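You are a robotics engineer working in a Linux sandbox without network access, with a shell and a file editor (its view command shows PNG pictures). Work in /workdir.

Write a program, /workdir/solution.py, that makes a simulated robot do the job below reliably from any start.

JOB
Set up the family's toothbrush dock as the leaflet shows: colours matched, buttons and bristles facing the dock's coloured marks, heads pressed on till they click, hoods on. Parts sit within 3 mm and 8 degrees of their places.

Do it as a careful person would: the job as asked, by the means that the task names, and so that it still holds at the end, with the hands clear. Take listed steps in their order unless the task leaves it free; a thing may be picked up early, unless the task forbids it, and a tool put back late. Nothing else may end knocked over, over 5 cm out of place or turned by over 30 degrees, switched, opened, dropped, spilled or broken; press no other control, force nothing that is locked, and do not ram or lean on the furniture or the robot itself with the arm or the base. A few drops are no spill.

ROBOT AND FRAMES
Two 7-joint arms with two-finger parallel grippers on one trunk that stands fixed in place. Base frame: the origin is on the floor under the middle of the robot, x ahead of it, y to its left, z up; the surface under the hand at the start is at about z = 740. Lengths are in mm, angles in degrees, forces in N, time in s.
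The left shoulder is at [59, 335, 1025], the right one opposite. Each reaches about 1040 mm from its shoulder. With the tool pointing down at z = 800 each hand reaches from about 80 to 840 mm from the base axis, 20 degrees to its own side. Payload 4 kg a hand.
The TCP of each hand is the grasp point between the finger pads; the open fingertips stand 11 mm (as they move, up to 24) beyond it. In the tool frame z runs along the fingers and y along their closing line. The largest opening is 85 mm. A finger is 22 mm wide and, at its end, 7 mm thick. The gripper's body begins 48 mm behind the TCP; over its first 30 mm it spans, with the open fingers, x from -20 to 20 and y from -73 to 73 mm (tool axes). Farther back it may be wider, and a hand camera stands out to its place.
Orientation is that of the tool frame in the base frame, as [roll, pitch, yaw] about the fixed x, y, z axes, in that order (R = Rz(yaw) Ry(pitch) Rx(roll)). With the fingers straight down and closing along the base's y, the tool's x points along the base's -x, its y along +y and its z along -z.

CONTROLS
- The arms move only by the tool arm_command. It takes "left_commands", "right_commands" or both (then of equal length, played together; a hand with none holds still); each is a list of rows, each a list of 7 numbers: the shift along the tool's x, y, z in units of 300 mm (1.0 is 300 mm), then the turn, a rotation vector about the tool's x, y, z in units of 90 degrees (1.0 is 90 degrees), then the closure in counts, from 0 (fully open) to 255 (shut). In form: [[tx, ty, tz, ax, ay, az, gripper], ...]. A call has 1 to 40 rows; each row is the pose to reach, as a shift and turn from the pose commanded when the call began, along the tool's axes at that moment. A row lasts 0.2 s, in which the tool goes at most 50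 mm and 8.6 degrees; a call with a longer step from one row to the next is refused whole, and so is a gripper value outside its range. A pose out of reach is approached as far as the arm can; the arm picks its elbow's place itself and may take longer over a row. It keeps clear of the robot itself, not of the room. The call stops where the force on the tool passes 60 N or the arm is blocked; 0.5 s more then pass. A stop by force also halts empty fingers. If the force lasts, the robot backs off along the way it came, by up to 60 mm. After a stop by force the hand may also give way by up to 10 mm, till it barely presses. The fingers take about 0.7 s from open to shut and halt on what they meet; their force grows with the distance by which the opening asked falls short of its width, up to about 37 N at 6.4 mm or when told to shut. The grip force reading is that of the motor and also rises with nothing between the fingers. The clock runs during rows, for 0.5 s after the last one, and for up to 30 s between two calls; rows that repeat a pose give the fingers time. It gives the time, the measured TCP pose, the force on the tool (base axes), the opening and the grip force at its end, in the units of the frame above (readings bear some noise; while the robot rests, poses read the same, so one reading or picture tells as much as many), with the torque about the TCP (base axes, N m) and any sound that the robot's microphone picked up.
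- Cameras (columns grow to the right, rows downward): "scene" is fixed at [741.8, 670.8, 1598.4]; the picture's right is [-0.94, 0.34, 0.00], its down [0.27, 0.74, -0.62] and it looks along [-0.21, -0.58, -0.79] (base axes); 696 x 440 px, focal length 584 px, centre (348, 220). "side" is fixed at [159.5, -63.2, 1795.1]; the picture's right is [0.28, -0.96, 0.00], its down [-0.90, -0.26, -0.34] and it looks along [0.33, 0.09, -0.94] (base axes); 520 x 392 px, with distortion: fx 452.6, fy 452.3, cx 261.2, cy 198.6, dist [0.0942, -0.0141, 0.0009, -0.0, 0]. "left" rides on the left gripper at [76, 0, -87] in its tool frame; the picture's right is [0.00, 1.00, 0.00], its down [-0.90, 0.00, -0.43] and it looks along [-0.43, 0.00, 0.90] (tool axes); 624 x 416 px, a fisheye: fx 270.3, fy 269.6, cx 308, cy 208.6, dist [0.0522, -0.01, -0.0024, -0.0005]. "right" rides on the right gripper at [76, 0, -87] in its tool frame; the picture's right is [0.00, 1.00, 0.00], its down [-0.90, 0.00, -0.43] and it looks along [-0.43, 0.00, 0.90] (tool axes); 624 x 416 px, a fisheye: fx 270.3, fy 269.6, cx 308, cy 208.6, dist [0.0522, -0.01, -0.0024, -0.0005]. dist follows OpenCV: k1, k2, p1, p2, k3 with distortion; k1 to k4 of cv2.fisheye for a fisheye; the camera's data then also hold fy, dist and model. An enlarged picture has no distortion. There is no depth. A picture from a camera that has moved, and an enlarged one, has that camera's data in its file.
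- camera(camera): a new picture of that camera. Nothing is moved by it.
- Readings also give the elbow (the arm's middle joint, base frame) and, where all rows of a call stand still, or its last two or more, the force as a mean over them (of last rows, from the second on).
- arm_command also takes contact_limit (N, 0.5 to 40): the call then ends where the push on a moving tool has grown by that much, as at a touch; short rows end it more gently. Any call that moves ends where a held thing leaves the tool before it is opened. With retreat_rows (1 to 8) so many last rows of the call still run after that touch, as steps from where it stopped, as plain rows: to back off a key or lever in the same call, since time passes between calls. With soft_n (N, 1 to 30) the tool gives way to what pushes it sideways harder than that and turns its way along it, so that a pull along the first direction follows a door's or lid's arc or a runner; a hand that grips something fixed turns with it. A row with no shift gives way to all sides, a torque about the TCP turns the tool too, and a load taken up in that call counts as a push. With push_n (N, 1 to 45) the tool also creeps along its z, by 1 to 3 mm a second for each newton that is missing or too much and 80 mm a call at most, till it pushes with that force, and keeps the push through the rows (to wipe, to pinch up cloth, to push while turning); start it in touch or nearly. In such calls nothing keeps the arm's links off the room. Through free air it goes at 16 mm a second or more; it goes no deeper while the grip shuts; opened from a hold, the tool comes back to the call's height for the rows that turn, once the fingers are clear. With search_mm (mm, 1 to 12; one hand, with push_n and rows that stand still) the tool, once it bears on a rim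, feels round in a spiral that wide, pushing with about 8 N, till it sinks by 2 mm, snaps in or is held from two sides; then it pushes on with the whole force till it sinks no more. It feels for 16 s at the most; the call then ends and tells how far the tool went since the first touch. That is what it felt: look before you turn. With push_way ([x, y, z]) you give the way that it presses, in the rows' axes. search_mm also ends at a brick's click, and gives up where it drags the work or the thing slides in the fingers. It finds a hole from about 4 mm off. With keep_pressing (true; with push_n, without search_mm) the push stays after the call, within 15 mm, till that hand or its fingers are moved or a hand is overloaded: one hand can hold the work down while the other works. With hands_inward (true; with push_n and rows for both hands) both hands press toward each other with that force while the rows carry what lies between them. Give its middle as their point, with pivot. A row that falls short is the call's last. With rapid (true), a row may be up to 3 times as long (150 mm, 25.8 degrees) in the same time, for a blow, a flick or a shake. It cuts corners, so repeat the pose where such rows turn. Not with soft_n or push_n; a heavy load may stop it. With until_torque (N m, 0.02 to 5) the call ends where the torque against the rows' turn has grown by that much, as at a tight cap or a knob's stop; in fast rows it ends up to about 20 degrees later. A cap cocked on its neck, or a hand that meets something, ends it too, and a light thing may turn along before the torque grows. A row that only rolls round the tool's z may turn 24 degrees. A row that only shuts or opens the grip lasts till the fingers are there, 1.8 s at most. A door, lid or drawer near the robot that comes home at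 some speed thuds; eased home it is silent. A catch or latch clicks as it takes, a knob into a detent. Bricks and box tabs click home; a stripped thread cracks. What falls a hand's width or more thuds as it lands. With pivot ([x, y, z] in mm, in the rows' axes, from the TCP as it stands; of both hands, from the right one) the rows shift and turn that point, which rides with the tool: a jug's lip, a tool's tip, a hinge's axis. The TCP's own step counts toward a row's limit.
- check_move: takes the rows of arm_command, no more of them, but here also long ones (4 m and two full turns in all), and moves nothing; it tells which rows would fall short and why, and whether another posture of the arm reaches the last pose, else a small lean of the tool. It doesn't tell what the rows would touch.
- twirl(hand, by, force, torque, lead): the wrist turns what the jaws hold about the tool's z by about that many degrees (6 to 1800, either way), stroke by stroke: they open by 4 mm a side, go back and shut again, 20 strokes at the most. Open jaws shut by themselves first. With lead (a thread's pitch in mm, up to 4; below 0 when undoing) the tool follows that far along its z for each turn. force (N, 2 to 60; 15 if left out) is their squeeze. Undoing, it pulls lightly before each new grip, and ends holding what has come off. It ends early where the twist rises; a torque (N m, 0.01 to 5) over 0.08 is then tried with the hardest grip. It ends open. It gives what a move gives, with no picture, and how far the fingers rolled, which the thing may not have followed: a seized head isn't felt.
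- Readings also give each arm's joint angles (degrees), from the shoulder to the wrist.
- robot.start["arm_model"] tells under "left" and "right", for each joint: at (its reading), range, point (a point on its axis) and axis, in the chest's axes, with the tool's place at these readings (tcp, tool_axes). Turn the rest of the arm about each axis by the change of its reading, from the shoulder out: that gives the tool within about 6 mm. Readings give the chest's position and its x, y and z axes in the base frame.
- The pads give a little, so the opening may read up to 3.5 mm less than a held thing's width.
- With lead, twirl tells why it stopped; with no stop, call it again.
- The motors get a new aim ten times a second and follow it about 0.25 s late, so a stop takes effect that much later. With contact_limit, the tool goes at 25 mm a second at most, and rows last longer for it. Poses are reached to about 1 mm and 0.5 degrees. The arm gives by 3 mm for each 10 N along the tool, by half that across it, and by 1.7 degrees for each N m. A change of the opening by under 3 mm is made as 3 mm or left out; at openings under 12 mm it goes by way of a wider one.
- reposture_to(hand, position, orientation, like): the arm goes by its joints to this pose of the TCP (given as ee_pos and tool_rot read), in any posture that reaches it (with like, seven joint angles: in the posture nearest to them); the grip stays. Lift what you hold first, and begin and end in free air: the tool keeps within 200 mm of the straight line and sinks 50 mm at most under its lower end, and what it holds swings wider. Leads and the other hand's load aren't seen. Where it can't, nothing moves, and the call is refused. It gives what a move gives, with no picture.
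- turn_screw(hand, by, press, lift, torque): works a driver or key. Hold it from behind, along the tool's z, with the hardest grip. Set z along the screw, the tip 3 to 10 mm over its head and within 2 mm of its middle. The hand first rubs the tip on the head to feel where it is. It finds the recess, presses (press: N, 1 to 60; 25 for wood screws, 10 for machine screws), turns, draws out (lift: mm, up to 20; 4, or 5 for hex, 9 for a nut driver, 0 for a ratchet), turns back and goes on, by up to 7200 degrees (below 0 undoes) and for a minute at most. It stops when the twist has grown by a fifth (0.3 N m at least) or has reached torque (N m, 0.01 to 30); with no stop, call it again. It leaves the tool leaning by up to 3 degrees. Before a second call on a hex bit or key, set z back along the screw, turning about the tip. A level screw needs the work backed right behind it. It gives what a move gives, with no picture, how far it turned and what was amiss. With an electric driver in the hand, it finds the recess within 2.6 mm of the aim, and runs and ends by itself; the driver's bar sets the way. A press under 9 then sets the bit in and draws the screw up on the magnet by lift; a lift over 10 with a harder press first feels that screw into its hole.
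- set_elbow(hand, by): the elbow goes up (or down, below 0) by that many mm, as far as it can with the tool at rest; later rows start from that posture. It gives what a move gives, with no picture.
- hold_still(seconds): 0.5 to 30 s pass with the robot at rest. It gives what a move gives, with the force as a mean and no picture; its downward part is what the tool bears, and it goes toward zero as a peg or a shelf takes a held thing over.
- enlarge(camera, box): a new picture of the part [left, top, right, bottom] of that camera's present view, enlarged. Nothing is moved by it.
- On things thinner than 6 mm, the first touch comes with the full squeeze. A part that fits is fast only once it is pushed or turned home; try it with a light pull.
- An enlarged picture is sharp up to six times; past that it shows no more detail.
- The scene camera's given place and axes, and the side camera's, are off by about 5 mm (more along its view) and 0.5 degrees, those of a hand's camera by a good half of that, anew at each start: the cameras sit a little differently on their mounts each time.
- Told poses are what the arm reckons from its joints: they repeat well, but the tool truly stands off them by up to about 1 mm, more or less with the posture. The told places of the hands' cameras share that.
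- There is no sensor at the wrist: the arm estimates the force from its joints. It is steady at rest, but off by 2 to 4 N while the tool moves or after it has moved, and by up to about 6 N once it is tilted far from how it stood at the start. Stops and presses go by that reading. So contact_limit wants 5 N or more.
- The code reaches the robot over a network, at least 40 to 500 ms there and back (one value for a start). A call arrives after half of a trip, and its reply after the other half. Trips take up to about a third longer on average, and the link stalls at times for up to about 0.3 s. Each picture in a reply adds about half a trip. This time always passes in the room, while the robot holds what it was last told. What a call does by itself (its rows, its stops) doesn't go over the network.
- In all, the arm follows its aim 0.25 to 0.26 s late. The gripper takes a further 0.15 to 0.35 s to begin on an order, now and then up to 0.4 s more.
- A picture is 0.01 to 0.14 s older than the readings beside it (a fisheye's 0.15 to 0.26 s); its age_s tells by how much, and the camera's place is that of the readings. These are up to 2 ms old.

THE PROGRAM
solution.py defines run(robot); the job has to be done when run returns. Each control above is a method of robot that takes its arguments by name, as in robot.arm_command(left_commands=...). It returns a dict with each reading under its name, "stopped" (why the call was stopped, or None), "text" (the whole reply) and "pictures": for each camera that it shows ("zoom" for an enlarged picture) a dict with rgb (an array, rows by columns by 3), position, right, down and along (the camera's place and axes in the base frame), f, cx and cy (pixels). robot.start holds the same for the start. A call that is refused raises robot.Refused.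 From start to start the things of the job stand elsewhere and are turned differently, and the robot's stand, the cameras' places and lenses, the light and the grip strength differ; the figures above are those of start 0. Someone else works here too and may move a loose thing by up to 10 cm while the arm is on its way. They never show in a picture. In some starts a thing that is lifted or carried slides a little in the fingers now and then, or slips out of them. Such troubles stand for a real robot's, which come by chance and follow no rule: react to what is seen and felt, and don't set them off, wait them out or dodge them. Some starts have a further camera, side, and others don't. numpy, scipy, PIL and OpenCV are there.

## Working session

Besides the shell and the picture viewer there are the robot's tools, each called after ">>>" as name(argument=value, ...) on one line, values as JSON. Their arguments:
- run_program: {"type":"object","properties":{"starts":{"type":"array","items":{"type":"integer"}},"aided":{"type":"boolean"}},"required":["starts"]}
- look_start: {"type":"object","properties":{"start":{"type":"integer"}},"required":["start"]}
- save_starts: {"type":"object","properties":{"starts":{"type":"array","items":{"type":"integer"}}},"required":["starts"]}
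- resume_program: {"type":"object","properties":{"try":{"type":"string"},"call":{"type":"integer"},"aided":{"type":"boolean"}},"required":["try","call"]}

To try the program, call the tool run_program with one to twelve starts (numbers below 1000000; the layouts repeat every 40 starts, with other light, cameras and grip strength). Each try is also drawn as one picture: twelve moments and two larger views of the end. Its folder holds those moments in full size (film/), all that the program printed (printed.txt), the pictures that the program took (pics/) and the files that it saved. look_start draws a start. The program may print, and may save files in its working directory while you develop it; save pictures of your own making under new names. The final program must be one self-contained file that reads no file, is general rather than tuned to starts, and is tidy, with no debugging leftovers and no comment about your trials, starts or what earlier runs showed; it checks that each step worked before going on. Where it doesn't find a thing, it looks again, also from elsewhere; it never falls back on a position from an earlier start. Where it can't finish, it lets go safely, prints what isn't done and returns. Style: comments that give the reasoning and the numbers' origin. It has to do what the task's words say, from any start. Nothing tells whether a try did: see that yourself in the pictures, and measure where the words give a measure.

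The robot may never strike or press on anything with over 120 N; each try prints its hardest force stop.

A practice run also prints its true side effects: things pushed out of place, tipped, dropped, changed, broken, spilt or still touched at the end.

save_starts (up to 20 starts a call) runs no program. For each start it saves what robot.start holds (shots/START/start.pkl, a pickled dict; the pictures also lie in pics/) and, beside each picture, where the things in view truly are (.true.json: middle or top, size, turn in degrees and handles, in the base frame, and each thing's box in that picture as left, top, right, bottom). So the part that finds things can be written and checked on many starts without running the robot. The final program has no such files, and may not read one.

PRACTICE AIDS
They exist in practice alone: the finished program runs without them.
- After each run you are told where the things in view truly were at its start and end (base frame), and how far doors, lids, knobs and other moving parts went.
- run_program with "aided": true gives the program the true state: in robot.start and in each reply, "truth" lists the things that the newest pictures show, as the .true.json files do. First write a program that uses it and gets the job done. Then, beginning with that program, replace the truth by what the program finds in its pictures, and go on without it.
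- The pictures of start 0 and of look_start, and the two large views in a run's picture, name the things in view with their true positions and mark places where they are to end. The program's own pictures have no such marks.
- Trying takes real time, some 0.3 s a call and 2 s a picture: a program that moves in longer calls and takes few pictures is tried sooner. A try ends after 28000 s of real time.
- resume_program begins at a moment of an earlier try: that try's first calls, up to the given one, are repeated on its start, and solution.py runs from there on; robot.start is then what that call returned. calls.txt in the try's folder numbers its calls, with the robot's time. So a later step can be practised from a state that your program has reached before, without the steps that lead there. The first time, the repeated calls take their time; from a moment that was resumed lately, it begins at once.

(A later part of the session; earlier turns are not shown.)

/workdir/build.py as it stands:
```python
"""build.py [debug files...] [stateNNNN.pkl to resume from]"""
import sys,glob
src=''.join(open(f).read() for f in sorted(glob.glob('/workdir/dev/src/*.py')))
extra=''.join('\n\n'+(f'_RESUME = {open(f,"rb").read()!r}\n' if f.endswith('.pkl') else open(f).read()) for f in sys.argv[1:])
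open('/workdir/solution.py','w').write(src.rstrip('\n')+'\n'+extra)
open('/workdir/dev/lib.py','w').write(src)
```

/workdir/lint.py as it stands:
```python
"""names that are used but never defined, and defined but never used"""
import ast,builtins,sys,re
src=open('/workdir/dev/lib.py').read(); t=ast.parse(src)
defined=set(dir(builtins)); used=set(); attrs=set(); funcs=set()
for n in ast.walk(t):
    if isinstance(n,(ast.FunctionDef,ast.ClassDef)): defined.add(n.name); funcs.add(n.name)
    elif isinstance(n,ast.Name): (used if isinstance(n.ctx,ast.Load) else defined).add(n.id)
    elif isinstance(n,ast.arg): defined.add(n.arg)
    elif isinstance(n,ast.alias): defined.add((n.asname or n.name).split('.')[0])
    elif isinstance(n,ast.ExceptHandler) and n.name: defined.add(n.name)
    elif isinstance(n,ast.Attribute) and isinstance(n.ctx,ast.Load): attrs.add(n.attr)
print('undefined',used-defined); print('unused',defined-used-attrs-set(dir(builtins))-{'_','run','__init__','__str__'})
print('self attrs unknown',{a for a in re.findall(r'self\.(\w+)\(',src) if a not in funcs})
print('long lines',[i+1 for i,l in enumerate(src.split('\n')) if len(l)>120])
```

```bash
cd /workdir && cat dev/debug.py && cat sm && cat lg && python3 build.py dev/debug.py runs/017_start4/state1047.pkl && python3 lint.py
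```

```text
# ======== debug hooks (dev builds only) ========
import pickle, time, traceback, os
np.set_printoptions(precision=1, suppress=True, linewidth=220)
_LOG = open('log.txt', 'w'); _N = [0]; _T0 = time.time(); _CALLS = [0]; _LAST = [None]; _SEEN = {}
def log(*a): print(*a, file=_LOG, flush=True)
def _s(T): return '(%.1f %.1f %.1f y%.1f l%.1f)' % (*T[:3, 3], bearing_of(T[:, 2]) if 30 < lean_of(T) < 150 else yaw_of(T), lean_of(T))
def _t(T): return '(%.1f %.1f %.1f az%.0f t%.0f)' % (*T[:3, 3], *attitude(T))
def _draw(view, shape, T, blockers, label):
    l = Outline(shape, T, view, blockers, count=150); k = 400 / max(view.rgb.shape[:2])
    im = np.zeros((400, 400, 3), np.uint8); r = cv2.resize(view.rgb, None, fx=k, fy=k, interpolation=cv2.INTER_AREA); im[:r.shape[0], :r.shape[1]] = r[:400, :400]
    if len(l.points):
        w = max(0.5 * l.scale, 2.5); m, q = l.edges(view, w)
        for p, mm, qq in zip(l.pixels, m, q):
            cv2.circle(im, tuple(np.int32(np.round(((p + .5) * k - .5) * 16))), 12, (0, 255, 0) if qq > 0.4 and abs(mm) < 0.6 * w else (255, 0, 0), -1, cv2.LINE_AA, 4)
    cv2.putText(im, label, (3, 393), 0, 0.45, (255, 255, 0), 1, cv2.LINE_AA)
    return im
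_fit = fit
_sh = lambda s: [(p.corners, p.paint, p.facing) for p in s]
def fit(shape, guess, views, spread, blockers=(), **k):
    r = _fit(shape, guess, views, spread, blockers, **k); _N[0] += 1
    who = [f.name for f in traceback.extract_stack() if not f.name.startswith('<') and f.name not in ('fit_at_rest', 'g', 'likeliest')][-2]
    log(f'    fit{_N[0]} {who} {_s(guess)}>{_s(r.pose)} s={r.support:.2f} e={r.evidence:.0f}' + (f' mount {k["eye"].mount[:3,3]} {spin_vector(k["eye"].mount[:3,:3])}' if k.get('eye') else ''))
    for i, v in enumerate(views[-3:]):
        cv2.imwrite(f'f{_N[0]:03d}_{i}.jpg', _draw(v, shape, r.pose, blockers, f'{_N[0]} {who} {r.support:.2f}')[..., ::-1], [1, 80])
    pickle.dump(dict(who=who, shape=_sh(shape), guess=guess, pose=r.pose, support=r.support, spread=spread, k={a: b for a, b in k.items() if a != 'eye'},
                     blockers=[(_sh(s), T) for s, T in blockers if len(s) < 6],
                     views=[dict(n=v.n, told=v.told, mount=v.eye.mount, tint=v.eye.table_tint, blockers=[(_sh(s), T) for s, T in v.blockers]) for v in views]), _PK); _PK.flush()
    return r
_PK = open('fits.pkl', 'wb')
_vi = View.__init__
def _vinit(self, picture, *a, **k):
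    _vi(self, picture, *a, **k); self.n = tuple(picture['position']) + (picture['f'], picture['cx'], picture['cy'])
View.__init__ = _vinit
def _wrap(cls, name, before=None, after=None):
    f = getattr(cls, name)
    def g(self, *a, **k):
        if before:
            t = before(self, *a, **k)
            if t: log(t)
        r = f(self, *a, **k)
        if after:
            t = after(self, r, *a, **k)
            if t: log(t)
        return r
    setattr(cls, name, g)
def _after_move(s, r, path, *a, **k):
    who = [f.name for f in traceback.extract_stack() if f.name not in ('g', 'go', 'feel', 'travel', '_after_move', '_dropping', 'ease')][-1]
    e = (s.pose[:3, 3] - path[-1][:3, 3]) if len(path) else ''
    return f'      #{_CALLS[0]} {s.side[0]} {who} {_t(s.pose)} e{e} w{s.opening} F{s.force} J{s.joints.round().astype(int)}' + (f' STOP {r["stopped"].split(": ")[-1][:40]}' if r['stopped'] else '') + (f' HEARD {r["heard"]}' if r.get('heard') else '')
def _dump(s):
    d = dict(arms=[(a.eye.mount, a.eye.table_tint, a.shift, a.commanded, a.asked_opening) for a in s.arms], table=np.packbits(s.room.table), colours=s.colours,
             fixed=[(b.pose, b.lost) for b in (s.dock, s.rack, s.leaflet)],
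             parts=[(STEPS.index(p.kind), p.colour, p.pose, {k: v for k, v in vars(p).items() if isinstance(v, (bool, float, int, type(None), np.floating)) and k != 'colour'}) for p in s.parts])
    pickle.dump(d, open(f'state{_CALLS[0]:04d}.pkl', 'wb'))
def _restore(s, d):
    for a, v in zip(s.arms, d['arms']): a.eye.mount, a.eye.table_tint, a.shift, _, a.asked_opening = v
    s.room.set_table(np.unpackbits(d['table'])[:GRID[..., 0].size].reshape(GRID.shape[:2]) > 0); s.colours = d['colours']
    s.dock, s.rack, s.leaflet = [Body(n, sh, v[0]) for n, sh, v in zip(('dock', 'rack', 'leaflet'), (DOCK, RACK, LEAFLET), d['fixed'])]
    s.dock.lost, s.rack.lost = d['fixed'][0][1], d['fixed'][1][1]
    s.parts = []
    for k, c, T, more in d['parts']:
        s.parts.append(Part(STEPS[k], c, T)); vars(s.parts[-1]).update(more)
    s.room.bodies = [s.dock, s.leaflet, s.rack, *s.parts]
_wrap(Arm, 'move', after=_after_move)
_wrap(Arm, 'raise_elbow', before=lambda s: abs(s.joints[2]) > 25 and f'      elbow {s.side} J{s.joints.round().astype(int)}')
_wrap(Arm, 'can_follow', after=lambda s, r, *a: None if r else f'   check failed {s.side}: {_LAST[0]["text"].split("fall short")[-1][:12]} {_LAST[0]["text"].split("(",1)[-1][:130]}')
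_wrap(Job, 'advance', before=lambda s: _dump(s) if s.colours and not any(a.load for a in s.arms) else None)
_wrap(Job, 'fill', before=lambda s, k, x: f'FILL {k.name} {x} call {_CALLS[0]} real {time.time()-_T0:.0f}')
_wrap(Job, 'find', before=lambda s, b: f'FIND {b} {_s(b.pose)} call {_CALLS[0]} real {time.time()-_T0:.0f}', after=lambda s, r, b: f'  FOUND {b} lost={b.lost} {_s(b.pose)}')
_wrap(Job, 'suspects', after=lambda s, r, *a: f'  suspects {[(round(float(o),2), p.round().tolist()) for o, p in r]} lost: {[str(b) for b in s.room.bodies if b.lost]}')
_wrap(Job, 'turn_in_place', before=lambda s, p, a: f'  TURN {p} {p.socket} by {a:.1f} call {_CALLS[0]}')
_wrap(Job, 'take', before=lambda s, p: f'  TAKE {p.part} {_s(p.part.pose)} {p.arm.side} face {np.array(p.face)} tilt {p.tilt} open {p.opening} cost {p.cost:.1f} goal {_s(p.goal)}')
_wrap(Job, 'put', before=lambda s, a, x, g: f'  PUT call {_CALLS[0]}')
_wrap(Job, 'check', before=lambda s, p: f'CHECK {p} {p.socket} call {_CALLS[0]}')
_wrap(Job, 'see_on_seat', after=lambda s, r, p: f'   off {None if r is None else round(r, 1)} {_s(inverse(s.seat_of(p.kind, p.socket)) @ p.pose)}')
_wrap(Job, 'fetch', before=lambda s, p, t: f'  DRAG {p} lost={p.lost} n{len(t)} {t.mean(0)} {np.ptp(t, axis=0)} call {_CALLS[0]}')
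_wrap(Job, 'set_down', before=lambda s, a, g: f'  SETDOWN {_s(g)} call {_CALLS[0]}')
for _n in 'measure_socket', 'measure_stack': _wrap(Job, _n, after=lambda s, r, *a: f'   seat {_s(r)}')
_wrap(Job, 'take_stock', after=lambda s, r, *a: 'PARTS ' + '; '.join(f'{p} {p.pose[:2,3].round().astype(int)}' + ' LOST' * p.lost for p in s.parts) + f' dock {_s(s.dock.pose)}')
_si = Setback.__init__
def _sinit(self, *a): _si(self, *a); log('!! SETBACK', *a, 'call', _CALLS[0])
Setback.__init__ = _sinit
_HELD = {}
def _truth(tr, r):
    things = tr['things'] if isinstance(tr, dict) else tr
    out = []; skip = None
    for arm in (_JOB[0].arms if _JOB else []):
        if arm.load and arm.side + '_ee_pos' in r:
            T = pose(r[arm.side + '_ee_pos'], Rotation.from_euler('xyz', r[arm.side + '_tool_rot'], degrees=True).as_matrix())
            mid = apply(T @ arm.held, arm.load.corners); mid = (mid.min(0) + mid.max(0)) / 2
            same = [t for t in things if arm.load.kind.name in t['name'] and 'centre' in t and 'rack' not in t['name'] and np.linalg.norm(t['centre'] - mid) < 25]
            if same:
                skip = t = min(same, key=lambda t: np.linalg.norm(t['centre'] - mid)); loc = apply(inverse(T), t['centre'])
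                key = arm.side, id(arm.load), arm.load.gripped_at, arm.load.pose.tobytes(); old = _HELD.setdefault(key, loc)
                if np.linalg.norm(loc - old) > 2.2:
                    _HELD[key] = loc; log(f'!! SLID {arm.load} by {T[:3,:3] @ (loc - old)} tool {loc - old} t{t["tilt"]} call {_CALLS[0]}')
    for t in things:
        if t is skip: continue
        c = np.array(t.get('centre', t.get('top', [0, 0, 0]))); key = (*c, t.get('yaw') or 0, t.get('tilt') or 0); old = _SEEN.setdefault(t['name'], [])
        if not any(np.abs(np.subtract(o[:3], c)).max() < 2.5 and abs(wrap(o[3] - key[3])) < 3 and abs(o[4] - key[4]) < 3 for o in old):
            old.append(key); out.append(f"{t['name'].replace('toothbrush ', '').replace('collar ', '')} {c.astype(int)} y{key[3]:.0f} t{key[4]}")
    if out: log('        truth', '; '.join(out))
class _Proxy:
    def __init__(s, r): s._r = r; s.start = r.start; s.Refused = r.Refused
    def __getattr__(s, n):
        def call(**k):
            _CALLS[0] += 1
            try: r = getattr(s._r, n)(**k)
            except Exception as e: log('!! REFUSED', n, e); _LAST[0] = dict(text=str(e)); raise
            _LAST[0] = r
            if r.get('truth'): _truth(r['truth'], r)
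            return r
        return call
_RESUME = None; _HOOK = None; _JOB = []
def run(robot):
    try:
        proxy = _Proxy(robot)
        if _RESUME:
            proxy.start = dict(robot.start); proxy.start['pictures'] = {s: robot.camera(camera=s)['pictures'][s] for s in ('left', 'right')}
        job = Job(proxy)
        if _RESUME: _restore(job, pickle.loads(_RESUME))
        _JOB.append(job)
        if _HOOK: _HOOK(job)
        else: job.work(); job.withdraw(); job.report()
    except Exception: log(traceback.format_exc()); print(traceback.format_exc()[-300:])
    log('END calls', _CALLS[0], 'real', round(time.time() - _T0))
#!/bin/bash
# sm RUN : one-screen summary of a run's troubles
for r in "$@"; do f=$(ls -d /workdir/runs/$r* | head -1)/log.txt; echo "== $r"
grep -E "^(FIND|!!|END|Trace|[A-Za-z.]*Error)|FOUND|SETDOWN|TURN|DRAG|suspects|off None" $f | sed 's/  */ /g; s/ call / #/; s/SETBACK //; s/lost=False //; s/ real [0-9]*//; s/\.0\b//g; s/ lost: .*//' | grep -v "^FIND" | cut -c1-125 | uniq; tail -1 $f; done
#!/bin/bash
# lg RUN [from-pattern] [n] : brief log
f=$(ls -d /workdir/runs/$1* | head -1)/log.txt
if [ -z "$2" ]; then grep -E "^(FILL|FIND|!!|END|Trace|[A-Za-z]*Error)|FOUND|SETDOWN|HEARD|STOP.*left the" $f | grep -v "^FILL" | cut -c1-150
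else sed -n "/$2/,\$p" $f | head -${3:-40} | cut -c1-${4:-175}; fi
undefined set()
unused set()
self attrs unknown set()
long lines [1234, 1240]
```

>>> resume_program(try="017_start4", call=1049, aided=true)

```text
start 4: the program ran to its end; ended at 2283 s after 165 calls; force stops 0; side effects: none; picture: runs/022_start4/film.png
truly, at the start (base frame, mm): toothbrush dock middle [607.0, 118.0, 757.0], turned -89.0 degrees; rinsing beaker middle [742.0, 115.0, 780.0], turned 44.0 degrees; teal toothbrush handle middle [682.0, 335.0, 825.0], turned -91.0 degrees; teal collar ring middle [388.0, -77.0, 744.0], turned -152.0 degrees; bristle hood middle [522.0, 77.0, 754.0], turned 18.0 degrees; pink toothbrush handle middle [635.0, 443.0, 825.0], turned -147.0 degrees; pink collar ring middle [405.0, 210.0, 744.0], turned -67.0 degrees; bristle hood middle [693.0, -58.0, 754.0], turned 172.0 degrees; yellow toothbrush handle middle [473.0, 267.0, 825.0], turned -43.0 degrees; yellow collar ring middle [475.0, -22.0, 744.0], turned 15.0 degrees; bristle hood middle [655.0, -161.0, 754.0], turned -19.0 degrees; red toothbrush handle middle [570.0, 350.0, 825.0], turned -112.0 degrees; red collar ring middle [530.0, 141.0, 744.0], turned 39.0 degrees; bristle hood middle [601.0, -171.0, 754.0], turned 34.0 degrees; toothbrush head middle [518.0, -148.0, 793.0], turned -104.0 degrees; toothbrush head middle [506.0, -196.0, 793.0], turned -104.0 degrees
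truly, at the end (base frame, mm): toothbrush dock middle [607.0, 118.0, 757.0], turned -89.0 degrees; rinsing beaker middle [608.0, 1.0, 802.0], turned -15.0 degrees; teal toothbrush handle middle [605.0, 253.0, 833.0], turned -84.0 degrees; bristle hood middle [601.0, 133.0, 961.0], turned -89.0 degrees; pink toothbrush handle middle [606.0, 193.0, 833.0], turned -85.0 degrees; pink collar ring middle [605.0, 193.0, 893.0], turned 141.0 degrees; bristle hood middle [602.0, 193.0, 961.0], turned -89.0 degrees; yellow toothbrush handle middle [606.0, 133.0, 833.0], turned -95.0 degrees; yellow collar ring middle [606.0, 133.0, 893.0], turned -125.0 degrees; bristle hood middle [621.0, 223.0, 788.0], turned -89.0 degrees; red toothbrush handle middle [607.0, 73.0, 833.0], turned -89.0 degrees; red collar ring middle [607.0, 73.0, 893.0], turned -10.0 degrees; bristle hood middle [603.0, 74.0, 961.0], turned 89.0 degrees; toothbrush head middle [603.0, 193.0, 935.0], turned -88.0 degrees; toothbrush head middle [603.0, 253.0, 935.0], turned -90.0 degrees; toothbrush head middle [603.0, 133.0, 935.0], turned -85.0 degrees
Setback: the hood slipped out of the fingers.
Setback: the hood is out of the fingers' reach.
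Setback: the hood is out of the fingers' reach.
Setback: the hood is out of the fingers' reach.
Setback: the hood is out of the fingers' reach.
Setback: the hood is out of the fingers' reach.
Setback: the hood is out of the fingers' reach.
Not done: teal's hood.
```

```bash
cd /workdir && ./sm 022_start4; grep -E "^(CHECK|FILL|FIND)|off |TAKE|TURN" runs/022_start4/log.txt | cut -c1-170
```

```text
== 022_start4
 SETDOWN (737 249 740 y-77.5 l0) #9
!! the hood slipped out of the fingers #11
 suspects [(0.73, [654, 437, 740])]
 FOUND hood (663.2 447 748.4 y-132.2 l89.1)
 SETDOWN (653 438 740 y-77.5 l0) #40
 DRAG hood n186 [620.4 223.1 788.1] [20.9 18.1 28. ] #72
!! the hood is out of the fingers' reach #72
 DRAG hood n186 [549.8 146.7 750.4] [22. 30.5 21.2] #72
 suspects [(0.92, [474, -0, 740])]
 FOUND hood (471.4 -13.9 751.4 y74 l89.6)
 SETDOWN (623 -204 740 y14.7 l0) #114
 TURN hood -15 by -6.6 #150
 DRAG hood n186 [620.4 223.1 788.1] [20.9 18.1 28. ] #162
!! the hood is out of the fingers' reach #162
 DRAG hood n186 [620.4 223.1 788.1] [20.9 18.1 28. ] #162
!! the hood is out of the fingers' reach #162
 DRAG hood n186 [620.4 223.1 788.1] [20.9 18.1 28. ] #162
!! the hood is out of the fingers' reach #162
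 DRAG hood n186 [620.4 223.1 788.1] [20.9 18.1 28. ] #162
!! the hood is out of the fingers' reach #162
 DRAG hood n186 [620.4 223.1 788.1] [20.9 18.1 28. ] #162
!! the hood is out of the fingers' reach #162
END calls 163
END calls 163 real 291
FILL hood -15.0 call 0 real 2
  TAKE hood (705.3 236.9 748.5 y106.9 l89.6) left face [ 0.   0.  20.5] tilt -30 open 36.5 cost 5.3 goal (737.0 249.0 740.0 y-77.5 l0.0)
FIND hood (678.7 464.4 757.5 y36.2 l56.2) call 11 real 19
FILL hood -75.0 call 29 real 50
  TAKE hood (663.2 447.0 748.4 y-132.2 l89.1) left face [ 0.   0.  20.5] tilt -30 open 36.5 cost 5.1 goal (653.0 438.0 740.0 y-77.5 l0.0)
FILL hood -75.0 call 48 real 79
  TAKE hood (653.0 438.0 740.0 y-77.5 l0.0) left face [ 0.   0.  20.5] tilt 20 open 36.5 cost 0.0 goal (600.7 193.1 947.8 y-89.3 l0.0)
CHECK hood -75.0 call 69
   off 0.8 (0.4 -0.3 0.6 y0.9 l0.0)
FILL hood -135.0 call 72 real 121
FILL hood -15.0 call 72 real 121
FIND hood (479.0 13.5 751.4 y-101.4 l90.9) call 85 real 141
FILL hood -15.0 call 103 real 177
  TAKE hood (471.4 -13.9 751.4 y74.0 l89.6) right face [ 0.   0.  17.5] tilt -30 open 33.5 cost 5.7 goal (623.0 -204.0 740.0 y14.7 l0.0)
FILL hood -15.0 call 123 real 215
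  TAKE hood (623.0 -204.0 740.0 y14.7 l0.0) left face [270.    0.   17.5] tilt 30 open 33.5 cost 0.2 goal (601.4 133.1 947.8 y90.7 l0.0)
CHECK hood -15.0 call 147
   off 0.1 (-0.3 -2.1 0.4 y6.6 l0.0)
  TURN hood -15.0 by -6.6 call 150
CHECK hood -15.0 call 159
   off 0.6 (-0.2 -2.0 1.2 y-0.1 l0.0)
FILL hood -135.0 call 162 real 286
FILL hood -135.0 call 162 real 286
FILL hood -135.0 call 162 real 287
FILL hood -135.0 call 162 real 287
FILL hood -135.0 call 162 real 287
```

```bash
cd /workdir && python3 build.py dev/debug.py
```

```text
(no output)
```

>>> run_program(starts=[6,7,8,9,10,11], aided=true)

```text
start 6: the program ran to its end; ended at 604 s after 297 calls; force stops 0; side effects: none; picture: runs/023_start6/film.png
truly, at the start (base frame, mm): toothbrush dock middle [881.0, 132.0, 757.0], turned -12.0 degrees; rinsing beaker middle [638.0, -3.0, 780.0], turned 167.0 degrees; teal toothbrush handle middle [760.0, 392.0, 825.0], turned -90.0 degrees; teal collar ring middle [654.0, 297.0, 744.0], turned 104.0 degrees; bristle hood middle [524.0, 155.0, 754.0], turned -127.0 degrees; pink toothbrush handle middle [640.0, 525.0, 825.0], turned -156.0 degrees; pink collar ring middle [467.0, 286.0, 744.0], turned 162.0 degrees; bristle hood middle [528.0, -15.0, 754.0], turned -113.0 degrees; yellow toothbrush handle middle [647.0, 352.0, 825.0], turned -6.0 degrees; yellow collar ring middle [612.0, 449.0, 744.0], turned 93.0 degrees; bristle hood middle [512.0, 207.0, 754.0], turned 37.0 degrees; red toothbrush handle middle [480.0, 371.0, 825.0], turned -138.0 degrees; red collar ring middle [696.0, 282.0, 744.0], turned -143.0 degrees; bristle hood middle [637.0, -255.0, 754.0], turned -28.0 degrees; toothbrush head middle [539.0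, -107.0, 793.0], turned -93.0 degrees; toothbrush head middle [536.0, -157.0, 793.0], turned -93.0 degrees
truly, at the end (base frame, mm): toothbrush dock middle [881.0, 132.0, 757.0], turned -12.0 degrees; rinsing beaker middle [638.0, -3.0, 780.0], turned 167.0 degrees; teal toothbrush handle middle [760.0, 392.0, 825.0], turned -90.0 degrees; teal collar ring middle [654.0, 297.0, 744.0], turned 104.0 degrees; bristle hood middle [524.0, 155.0, 754.0], turned -127.0 degrees; pink toothbrush handle middle [640.0, 525.0, 825.0], turned -156.0 degrees; pink collar ring middle [467.0, 286.0, 744.0], turned 162.0 degrees; bristle hood middle [528.0, -15.0, 754.0], turned -113.0 degrees; yellow toothbrush handle middle [647.0, 352.0, 825.0], turned -6.0 degrees; yellow collar ring middle [612.0, 449.0, 744.0], turned 93.0 degrees; bristle hood middle [512.0, 207.0, 754.0], turned 37.0 degrees; red toothbrush handle middle [480.0, 371.0, 825.0], turned -138.0 degrees; red collar ring middle [696.0, 282.0, 744.0], turned -143.0 degrees; bristle hood middle [637.0, -255.0, 754.0], turned -28.0 degrees; toothbrush head middle [539.0, -107.0, 793.0], turned -93.0 degrees; toothbrush head middle [536.0, -157.0, 793.0], turned -93.0 degrees
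Setback: the dock isn't where the survey put it.
Setback: the dock isn't where the survey put it.
Setback: the dock isn't where the survey put it.
Setback: the dock isn't where the survey put it.
Setback: the dock isn't where the survey put it.
Setback: the dock isn't where the survey put it.
Not done: nothing has been set up.

start 7: the program ran to its end; ended at 1317 s after 672 calls; force stops 0; side effects: none; picture: runs/023_start7/film.png
truly, at the start (base frame, mm): toothbrush dock middle [794.0, -66.0, 757.0], turned -106.0 degrees; rinsing beaker middle [655.0, -57.0, 780.0], turned -161.0 degrees; teal toothbrush handle middle [817.0, 194.0, 825.0], turned -40.0 degrees; teal collar ring middle [598.0, 52.0, 744.0], turned 134.0 degrees; bristle hood middle [780.0, -270.0, 754.0], turned -146.0 degrees; pink toothbrush handle middle [606.0, 315.0, 825.0], turned -127.0 degrees; pink collar ring middle [692.0, 269.0, 744.0], turned 133.0 degrees; bristle hood middle [680.0, 114.0, 754.0], turned -156.0 degrees; yellow toothbrush handle middle [674.0, 164.0, 825.0], turned -70.0 degrees; yellow collar ring middle [729.0, 340.0, 744.0], turned 65.0 degrees; bristle hood middle [589.0, -376.0, 754.0], turned -70.0 degrees; red toothbrush handle middle [516.0, 136.0, 825.0], turned -87.0 degrees; red collar ring middle [574.0, -198.0, 744.0], turned 26.0 degrees; bristle hood middle [567.0, 156.0, 754.0], turned 152.0 degrees; toothbrush head middle [657.0, -310.0, 793.0], turned -94.0 degrees; toothbrush head middle [653.0, -360.0, 793.0], turned -94.0 degrees
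truly, at the end (base frame, mm): toothbrush dock middle [794.0, -66.0, 757.0], turned -106.0 degrees; rinsing beaker middle [761.0, -179.0, 802.0], turned -161.0 degrees; teal toothbrush handle middle [831.0, 65.0, 833.0], turned -105.0 degrees; teal collar ring middle [831.0, 65.0, 893.0], turned -167.0 degrees; bristle hood middle [827.0, 66.0, 961.0], turned -105.0 degrees; pink toothbrush handle middle [815.0, 6.0, 833.0], turned -107.0 degrees; pink collar ring middle [814.0, 6.0, 893.0], turned 42.0 degrees; bristle hood middle [811.0, 7.0, 961.0], turned -105.0 degrees; yellow toothbrush handle middle [798.0, -51.0, 833.0], turned -104.0 degrees; yellow collar ring middle [798.0, -51.0, 893.0], turned -8.0 degrees; bristle hood middle [794.0, -51.0, 961.0], turned 75.0 degrees; red toothbrush handle middle [782.0, -109.0, 833.0], turned -106.0 degrees; red collar ring middle [782.0, -109.0, 893.0], turned -34.0 degrees; bristle hood middle [777.0, -108.0, 961.0], turned -106.0 degrees; toothbrush head middle [779.0, -108.0, 935.0], turned -106.0 degrees; toothbrush head middle [795.0, -51.0, 935.0], turned -105.0 degrees
The dock is set up.

start 8: the program ran to its end; ended at 1635 s after 806 calls; force stops 0; side effects: none; picture: runs/023_start8/film.png
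truly, at the start (base frame, mm): toothbrush dock middle [624.0, -47.0, 757.0], turned -91.0 degrees; rinsing beaker middle [538.0, -502.0, 780.0], turned 140.0 degrees; teal toothbrush handle middle [657.0, 277.0, 825.0], turned -63.0 degrees; teal collar ring middle [622.0, 226.0, 744.0], turned -23.0 degrees; bristle hood middle [396.0, -286.0, 754.0], turned -22.0 degrees; pink toothbrush handle middle [334.0, 310.0, 825.0], turned -110.0 degrees; pink collar ring middle [496.0, 58.0, 744.0], turned -43.0 degrees; bristle hood middle [506.0, -53.0, 754.0], turned 108.0 degrees; yellow toothbrush handle middle [632.0, 185.0, 825.0], turned -6.0 degrees; yellow collar ring middle [368.0, 360.0, 744.0], turned 67.0 degrees; bristle hood middle [391.0, -31.0, 754.0], turned 70.0 degrees; red toothbrush handle middle [518.0, 250.0, 825.0], turned -126.0 degrees; red collar ring middle [463.0, -49.0, 744.0], turned 27.0 degrees; bristle hood middle [317.0, -200.0, 754.0], turned -89.0 degrees; toothbrush head middle [467.0, -198.0, 793.0], turned -88.0 degrees; toothbrush head middle [469.0, -248.0, 793.0], turned -88.0 degrees
truly, at the end (base frame, mm): toothbrush dock middle [624.0, -47.0, 757.0], turned -91.0 degrees; rinsing beaker middle [621.0, -165.0, 802.0], turned 53.0 degrees; teal toothbrush handle middle [627.0, 88.0, 833.0], turned -90.0 degrees; teal collar ring middle [627.0, 88.0, 893.0], turned -110.0 degrees; bristle hood middle [623.0, 88.0, 961.0], turned 87.0 degrees; pink toothbrush handle middle [625.0, 28.0, 833.0], turned -92.0 degrees; pink collar ring middle [626.0, 28.0, 893.0], turned -134.0 degrees; bristle hood middle [620.0, 28.0, 961.0], turned 89.0 degrees; yellow toothbrush handle middle [625.0, -32.0, 833.0], turned -92.0 degrees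; yellow collar ring middle [625.0, -32.0, 893.0], turned -103.0 degrees; bristle hood middle [620.0, -32.0, 961.0], turned 88.0 degrees; red toothbrush handle middle [623.0, -92.0, 833.0], turned -91.0 degrees; red collar ring middle [623.0, -92.0, 893.0], turned 26.0 degrees; bristle hood middle [619.0, -92.0, 961.0], turned 89.0 degrees; toothbrush head middle [620.0, -92.0, 935.0], turned -92.0 degrees; toothbrush head middle [624.0, 88.0, 935.0], turned -92.0 degrees
Setback: the yellow handle slipped out of the fingers.
Setback: the yellow handle slipped out of the fingers.
Setback: the hood slipped out of the fingers.
The dock is set up.

start 9: the program ran to its end; ended at 1522 s after 799 calls; force stops 0; side effects: none; picture: runs/023_start9/film.png
truly, at the start (base frame, mm): toothbrush dock middle [676.0, -58.0, 757.0], turned 90.0 degrees; rinsing beaker middle [629.0, -416.0, 780.0], turned 26.0 degrees; teal toothbrush handle middle [716.0, 202.0, 825.0], turned -47.0 degrees; teal collar ring middle [608.0, 101.0, 744.0], turned -18.0 degrees; bristle hood middle [390.0, -334.0, 754.0], turned -68.0 degrees; pink toothbrush handle middle [424.0, 281.0, 825.0], turned -105.0 degrees; pink collar ring middle [460.0, -248.0, 744.0], turned 42.0 degrees; bristle hood middle [549.0, -119.0, 754.0], turned -99.0 degrees; yellow toothbrush handle middle [556.0, 176.0, 825.0], turned -48.0 degrees; yellow collar ring middle [632.0, 391.0, 744.0], turned 166.0 degrees; bristle hood middle [430.0, -455.0, 754.0], turned -61.0 degrees; red toothbrush handle middle [483.0, 117.0, 825.0], turned -73.0 degrees; red collar ring middle [522.0, -65.0, 744.0], turned -173.0 degrees; bristle hood middle [523.0, -25.0, 754.0], turned -129.0 degrees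; toothbrush head middle [542.0, -251.0, 793.0], turned -99.0 degrees; toothbrush head middle [535.0, -300.0, 793.0], turned -99.0 degrees
truly, at the end (base frame, mm): toothbrush dock middle [676.0, -58.0, 757.0], turned 90.0 degrees; rinsing beaker middle [675.0, 60.0, 802.0], turned 11.0 degrees; teal toothbrush handle middle [677.0, -192.0, 833.0], turned 91.0 degrees; teal collar ring middle [677.0, -192.0, 893.0], turned -50.0 degrees; bristle hood middle [682.0, -133.0, 961.0], turned -90.0 degrees; pink toothbrush handle middle [677.0, -133.0, 833.0], turned 90.0 degrees; pink collar ring middle [677.0, -132.0, 893.0], turned -49.0 degrees; bristle hood middle [682.0, -193.0, 961.0], turned -89.0 degrees; yellow toothbrush handle middle [677.0, -73.0, 833.0], turned 91.0 degrees; yellow collar ring middle [677.0, -72.0, 893.0], turned 78.0 degrees; bristle hood middle [682.0, -72.0, 961.0], turned 91.0 degrees; red toothbrush handle middle [676.0, -12.0, 833.0], turned 91.0 degrees; red collar ring middle [676.0, -12.0, 893.0], turned 96.0 degrees; bristle hood middle [681.0, -13.0, 961.0], turned -89.0 degrees; toothbrush head middle [680.0, -192.0, 935.0], turned 91.0 degrees; toothbrush head middle [680.0, -133.0, 935.0], turned 89.0 degrees
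Setback: the brush for the hood isn't where it was.
Setback: the brush for the hood isn't where it was.
Setback: the yellow handle didn't sit right.
The dock is set up.

start 10: the program ran to its end; ended at 1072 s after 609 calls; force stops 0; side effects: none; picture: runs/023_start10/film.png
truly, at the start (base frame, mm): toothbrush dock middle [678.0, 203.0, 757.0], turned 38.0 degrees; rinsing beaker middle [716.0, -107.0, 780.0], turned -6.0 degrees; teal toothbrush handle middle [761.0, 434.0, 825.0], turned -70.0 degrees; teal collar ring middle [658.0, -49.0, 744.0], turned 144.0 degrees; bristle hood middle [586.0, -56.0, 754.0], turned 51.0 degrees; pink toothbrush handle middle [590.0, 511.0, 825.0], turned -110.0 degrees; pink collar ring middle [709.0, 19.0, 744.0], turned 155.0 degrees; bristle hood middle [598.0, -95.0, 754.0], turned 81.0 degrees; yellow toothbrush handle middle [694.0, 375.0, 825.0], turned -12.0 degrees; yellow collar ring middle [448.0, 498.0, 744.0], turned 71.0 degrees; bristle hood middle [545.0, 24.0, 754.0], turned 165.0 degrees; red toothbrush handle middle [433.0, 290.0, 825.0], turned -109.0 degrees; red collar ring middle [468.0, 341.0, 744.0], turned -73.0 degrees; bristle hood middle [516.0, -324.0, 754.0], turned -59.0 degrees; toothbrush head middle [453.0, -51.0, 793.0], turned -73.0 degrees; toothbrush head middle [468.0, -99.0, 793.0], turned -73.0 degrees
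truly, at the end (base frame, mm): toothbrush dock middle [678.0, 203.0, 757.0], turned 38.0 degrees; rinsing beaker middle [771.0, 276.0, 802.0], turned 77.0 degrees; teal toothbrush handle middle [571.0, 121.0, 833.0], turned 39.0 degrees; teal collar ring middle [571.0, 121.0, 893.0], turned 92.0 degrees; bristle hood middle [670.0, 191.0, 961.0], turned 39.0 degrees; pink toothbrush handle middle [619.0, 158.0, 833.0], turned 37.0 degrees; pink collar ring middle [619.0, 157.0, 893.0], turned -168.0 degrees; bristle hood middle [717.0, 228.0, 961.0], turned -142.0 degrees; yellow toothbrush handle middle [666.0, 194.0, 833.0], turned 37.0 degrees; yellow collar ring middle [666.0, 195.0, 893.0], turned -101.0 degrees; bristle hood middle [622.0, 154.0, 961.0], turned -141.0 degrees; red toothbrush handle middle [714.0, 231.0, 833.0], turned 37.0 degrees; red collar ring middle [714.0, 230.0, 893.0], turned 10.0 degrees; bristle hood middle [575.0, 117.0, 961.0], turned 38.0 degrees; toothbrush head middle [715.0, 229.0, 935.0], turned 38.0 degrees; toothbrush head middle [668.0, 192.0, 935.0], turned 39.0 degrees
The dock is set up.

start 11: the program ran to its end; ended at 844 s after 423 calls; force stops 0; side effects: none; picture: runs/023_start11/film.png
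truly, at the start (base frame, mm): toothbrush dock middle [742.0, 7.0, 757.0], turned 95.0 degrees; rinsing beaker middle [488.0, -225.0, 780.0], turned 125.0 degrees; teal toothbrush handle middle [671.0, 489.0, 825.0], turned -95.0 degrees; teal collar ring middle [538.0, 59.0, 744.0], turned 30.0 degrees; bristle hood middle [611.0, 214.0, 754.0], turned -35.0 degrees; pink toothbrush handle middle [473.0, 442.0, 825.0], turned -149.0 degrees; pink collar ring middle [620.0, 316.0, 744.0], turned -47.0 degrees; bristle hood middle [519.0, -3.0, 754.0], turned 31.0 degrees; yellow toothbrush handle middle [786.0, 365.0, 825.0], turned -79.0 degrees; yellow collar ring middle [533.0, 297.0, 744.0], turned -69.0 degrees; bristle hood middle [591.0, -13.0, 754.0], turned 140.0 degrees; red toothbrush handle middle [561.0, 378.0, 825.0], turned -65.0 degrees; red collar ring middle [496.0, 204.0, 744.0], turned -134.0 degrees; bristle hood middle [643.0, -18.0, 754.0], turned -40.0 degrees; toothbrush head middle [594.0, -157.0, 793.0], turned -80.0 degrees; toothbrush head middle [603.0, -206.0, 793.0], turned -80.0 degrees
truly, at the end (base frame, mm): toothbrush dock middle [742.0, 7.0, 757.0], turned 95.0 degrees; rinsing beaker middle [732.0, 124.0, 802.0], turned -154.0 degrees; teal toothbrush handle middle [754.0, -128.0, 834.0], turned 95.0 degrees; teal collar ring middle [538.0, 59.0, 744.0], turned 30.0 degrees; bristle hood middle [611.0, 214.0, 754.0], turned -35.0 degrees; pink toothbrush handle middle [749.0, -67.0, 834.0], turned 94.0 degrees; pink collar ring middle [620.0, 316.0, 744.0], turned -47.0 degrees; bristle hood middle [519.0, -3.0, 754.0], turned 31.0 degrees; yellow toothbrush handle middle [743.0, -8.0, 834.0], turned 91.0 degrees;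 yellow collar ring middle [533.0, 297.0, 744.0], turned -69.0 degrees; bristle hood middle [591.0, -13.0, 754.0], turned 140.0 degrees; red toothbrush handle middle [738.0, 52.0, 834.0], turned 92.0 degrees; red collar ring middle [496.0, 204.0, 744.0], turned -134.0 degrees; bristle hood middle [643.0, -18.0, 754.0], turned -40.0 degrees; toothbrush head middle [594.0, -157.0, 793.0], turned -80.0 degrees; toothbrush head middle [603.0, -206.0, 793.0], turned -80.0 degrees
Setback: the left hand didn't get where it was sent.
Setback: the button of the teal handle wasn't seen.
Setback: the button of the teal handle wasn't seen.
Setback: the button of the teal handle wasn't seen.
Setback: the button of the teal handle wasn't seen.
Setback: the button of the teal handle wasn't seen.
Setback: the button of the teal handle wasn't seen.
Not done: yellow's collar ring, pink's collar ring, red's collar ring, teal's collar ring, yellow's head, pink's head, red's head, teal's head, yellow's hood, pink's hood, red's hood, teal's hood.
Placed, but not seen to sit right: teal handle.
```

```bash
cd /workdir; ./sm 023_start7 023_start8 023_start9 023_start10 023_start11; head -40 runs/023_start6/log.txt | cut -c1-200
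```

```text
== 023_start7
 SETDOWN (599 -0 740 y-75 l0) #359
 SETDOWN (599 -201 740 y180 l0) #382
 SETDOWN (599 -0 740 y165 l0) #537
END calls 672
END calls 672 real 1168
== 023_start8
!! the yellow handle slipped out of the fingers #132
 suspects [(0.9, [628, 189, 740]), (0.62, [597, 254, 740]), (0.38, [489, -196, 756]), (0.24, [497, -314, 740])]
 FOUND yellow handle (627.7 187.4 741.1 y7.5 l0)
 suspects [(0.8, [622, 226, 740])]
 FOUND teal collar ring (621.9 225.1 740.8 y-2.3 l0)
!! the yellow handle slipped out of the fingers #244
 suspects [(0.74, [719, 169, 740]), (0.42, [484, -210, 756]), (0.11, [498, -343, 740]), (0.11, [496, -301, 740])]
 FOUND yellow handle (657.1 149.2 755.5 y17.3 l90.9)
 SETDOWN (484.8 118.8 753.5 y60 l90) #271
!! SLID yellow handle by [1.2 0.1 2.2] tool [ 1.5 1. -1.8] t91 #276
 SETDOWN (527 192 740 y-122.5 l0) #291
!! the hood slipped out of the fingers #678
 suspects [(0.54, [347, 49, 740])]
 FOUND hood (347.7 35 749.9 y91.9 l89.8)
 SETDOWN (599 210 740 y-105.6 l0) #736
END calls 806
END calls 806 real 1401
== 023_start9
 DRAG teal handle n930 [717.1 202.1 815.7] [ 27.1 27.1 168.8] #198
 suspects [(1, [599, 201, 740])]
 FOUND teal handle (599.3 201 741.4 y-0.7 l0.1)
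 SETDOWN (431 21 740 y-30 l0) #245
 SETDOWN (509 78 740 y180 l0) #283
!! the brush for the hood isn't where it was #598
 SETDOWN (443 39 740 y75 l0) #598
 FOUND dock (677.7 -57.5 740 y90.4 l0)
!! the brush for the hood isn't where it was #640
 SETDOWN (434 3 740 y75 l0) #640
 FOUND dock (677.8 -57.4 740 y90.3 l0)
!! the yellow handle didn't sit right #780
END calls 799
END calls 799 real 1332
== 023_start10
END calls 609
END calls 609 real 963
== 023_start11
 SETDOWN (500 -96 740 y165 l0) #93
 TURN yellow handle -15 by -4.6 #131
!! no way round the walls #153
 TURN red handle 45 by -5 #213
 SETDOWN (500 -96 740 y180 l0) #240
!! SLID teal handle by [ 6. 13.3 -15.6] tool [-18.6 -3. 9.9] t5 #242
!! the left hand didn't get where it was sent #246
 SETDOWN (500.2 -96.1 740 y-165.3 l0.2) #246
!! the button of the teal handle wasn't seen #301
!! the button of the teal handle wasn't seen #325
!! the button of the teal handle wasn't seen #349
!! the button of the teal handle wasn't seen #373
!! the button of the teal handle wasn't seen #397
!! the button of the teal handle wasn't seen #421
END calls 423
END calls 423 real 652
        truth dock [881 132 757] y-12 t0; rinsing beaker [638  -3 780] y167 t0; teal handle [760 392 825] y-90 t0; teal ring [654 297 744] y104 t0; bristle hood [524 155 754] y-127 t0; pink handle [64
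      #2 l park (399.9 479.9 1030.3 az0 t-0) e[-0.1 -0.1  0.3] w85.2 F[ 0.  -0.1  0.1] J[-14  10  12  99  -2  72  26]
      #5 r survey (451.4 -389.7 1059.5 az0 t10) e[ 1.4  0.3 -0.5] w85.2 F[ 0.1 -0.2  0.2] J[  5   5  16 100  -4  66  13]
      #8 r survey (419.6 -109.8 1059.7 az0 t10) e[-0.4  0.2 -0.3] w85.2 F[-0.7 -1.6 -0.6] J[ 34  10  -1  94   6  68 -38]
      #11 r survey (640.0 -110.0 1090.0 az-0 t28) e[ 0.  0. -0.] w85.2 F[ 0.7 -1.   1.3] J[ 30  25   6  73  11  57 -29]
      #14 r survey (640.7 -389.5 1091.4 az0 t28) e[0.7 0.5 1.4] w85.2 F[0.3 0.5 0. ] J[-6 18  3 83 -6 51 11]
      #16 r park (399.5 -480.3 1030.7 az-0 t-0) e[-0.5 -0.3  0.7] w85.2 F[0.1 2.1 1.4] J[-17  10   8  98  -1  72  25]
      #18 l survey (450.2 390.0 1060.5 az-0 t10) e[0.2 0.  0.5] w85.2 F[-0.3 -0.2 -2.1] J[-5  5  6 99 -3 66 12]
      #21 l survey (419.7 110.4 1060.2 az-0 t10) e[-0.3  0.4  0.2] w85.2 F[ 0.3 -0.4 -0.7] J[ 26  10 -11  94   8  69 -39]
      #24 l survey (640.2 109.9 1091.0 az-0 t28) e[ 0.2 -0.1  1. ] w85.2 F[-2.8 -0.4 -2.5] J[ 23  25  -6  73  18  58 -34]
      #27 l survey (639.5 389.6 1090.6 az-0 t28) e[-0.5 -0.4  0.6] w85.2 F[-0.7 -1.2 -1.7] J[-14  18  -8  83  -1  51   7]
      #30 l look_from (703.0 176.2 960.4 az-60 t15) e[0.4 0.1 0.1] w85.2 F[-0.2  0.  -1. ] J[ -1  48 -22  55   6  70  46]
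      #33 l look_from (775.5 131.3 947.7 az15 t40) e[-0.3 -0.1 -0.8] w85.2 F[-1.8 -2.  -1.7] J[ 38  46  26  72  11  33 -48]
      #36 l look_from (702.4 188.0 1010.6 az60 t15) e[-0.1  0.1  0.3] w85.2 F[ 1.5 -0.2 -0.8] J[ 27  51  27  37  -6  90 -70]
      #40 l look_from (641.4 195.7 991.3 az-135 t-10) e[-0.2  0.1 -0.3] w85.2 F[-0.5  0.6 -0.7] J[ 10  40 -17  62  21  77 108]
    fit1 calibrate (879.5 129.0 740.0 y168.0 l0.0)>(880.5 131.0 740.7 y167.4 l0.1) s=0.55 e=995 mount [-2.7 -1.4  0.4] [0.1 0.2 0.1]
    fit2 calibrate (879.5 129.5 740.0 y-12.0 l0.0)>(880.5 131.0 740.7 y-12.6 l0.1) s=1.00 e=3934 mount [-2.5 -1.2  0.4] [0.1 0.2 0.1]
!! SETBACK no place to look from call 41
      #43 l park (400.7 479.8 1029.6 az-0 t-0) e[ 0.7 -0.2 -0.4] w85.2 F[ 1.2 -0.8 -1.7] J[-14  10  12  99  -2  72  26]
      #45 r look_from (746.3 82.6 949.9 az0 t50) e[-2.   1.6  0.1] w85.2 F[ 0.1 -0.1  1.5] J[ 57  54  33  66  15  27 -57]
!! SETBACK no place to look from call 46
      #49 r look_from (658.4 -14.0 991.0 az150 t-10) e[-0.  -0.  -0.5] w85.2 F[-1.   0.4 -0.7] J[ 25  55 -26  33  31  91 111]
    fit3 calibrate (880.0 129.0 740.0 y-12.6 l0.0)>(879.5 128.0 740.3 y-12.3 l0.0) s=0.62 e=644 mount [ 0.5 -0.8  5.3] [ 0.1  0.1 -0.2]
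    fit4 calibrate (881.0 130.5 740.0 y167.4 l0.0)>(880.6 127.8 740.2 y167.8 l0.0) s=0.33 e=-213 mount [1.  2.4 4. ] [ 0.5 -0.  -0.1]
!! SETBACK the dock isn't where the survey put it call 50
      #53 r survey (449.9 -389.5 1060.0 az-0 t10) e[-0.1  0.5 -0. ] w85.2 F[ 0.6 -0.3  0.1] J[-12   5  -2  99  -2  66  11]
      #56 r survey (419.7 -109.9 1059.3 az-0 t10) e[-0.3  0.1 -0.7] w85.2 F[-1.9 -1.  -1.5] J[ 21  11 -18  94  10  68 -41]
      #59 r survey (639.8 -109.4 1090.0 az0 t28) e[-0.2  0.6  0. ] w85.2 F[ 0.9 -0.5  1.1] J[ 20  26 -12  73  22  59 -36]
      #62 r survey (640.3 -390.0 1089.4 az0 t28) e[ 0.3  0.  -0.6] w85.2 F[1.7 0.  0.4] J[-20  19 -17  83   4  51   4]
      #64 r park (399.3 -479.7 1030.4 az0 t0) e[-0.7  0.3  0.4] w85.2 F[ 1.1 -0.4  0.6] J[-34  10 -12  98   2  72  22]
      #66 l survey (450.2 389.9 1059.6 az-0 t10) e[ 0.2 -0.1 -0.4] w85.2 F[-1.1 -1.7 -1. ] J[-5  5  6 99 -3 66 12]
      #69 l survey (419.6 110.2 1059.3 az-0 t10) e[-0.4  0.2 -0.7] w85.2 F[-0.7  0.1 -1.2] J[ 26  10 -11  94   9  68 -40]
      #72 l survey (640.0 111.0 1089.7 az0 t28) e[ 0.   1.  -0.3] w85.2 F[-3.5 -1.2 -2.5] J[ 23  25  -6  73  18  58 -34]
      #75 l survey (639.3 390.1 1090.0 az0 t28) e[-0.7  0.1  0. ] w85.2 F[-0.1 -0.3 -1.4] J[-14  18  -8  83   0  51   7]
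      #78 l look_from (702.9 175.3 960.9 az-60 t15) e[ 0.4 -0.7  0.7] w85.2 F[-0.6  1.4  1.1] J[ -1  47 -22  55   6  69  46]
      #81 l look_from (775.9 131.4 948.0 az15 t40) e[ 0.2 -0.  -0.5] w85.2 F[-1.2 -2.3 -2.3] J[ 39  46  26  72  11  34 -48]
      #84 l look_from (702.3 188.0 1010.3 az60 t15) e[-0.3  0.   0. ] w85.2 F[ 0.4  2.4 -0.2] J[ 27  51  27  38  -6  89 -71]
      #88 l look_from (641.7 195.8 991.5 az-135 t-10) e[ 0.1  0.2 -0.1] w85.2 F[ 0.3  0.9 -1.3] J[  9  40 -17  61  20  77 109]
    fit5 calibrate (881.0 130.5 740.0 y168.0 l0.0)>(880.8 131.0 740.9 y167.4 l0.1) s=0.55 e=992 mount [-2.5 -1.1  0.3] [0.2 0.2 0. ]
    fit6 calibrate (880.0 129.0 740.0 y-12.0 l0.0)>(880.7 130.9 741.0 y-12.6 l0.1) s=1.00 e=3950 mount [-2.4 -0.9  0.2] [0.2 0.2 0. ]
```

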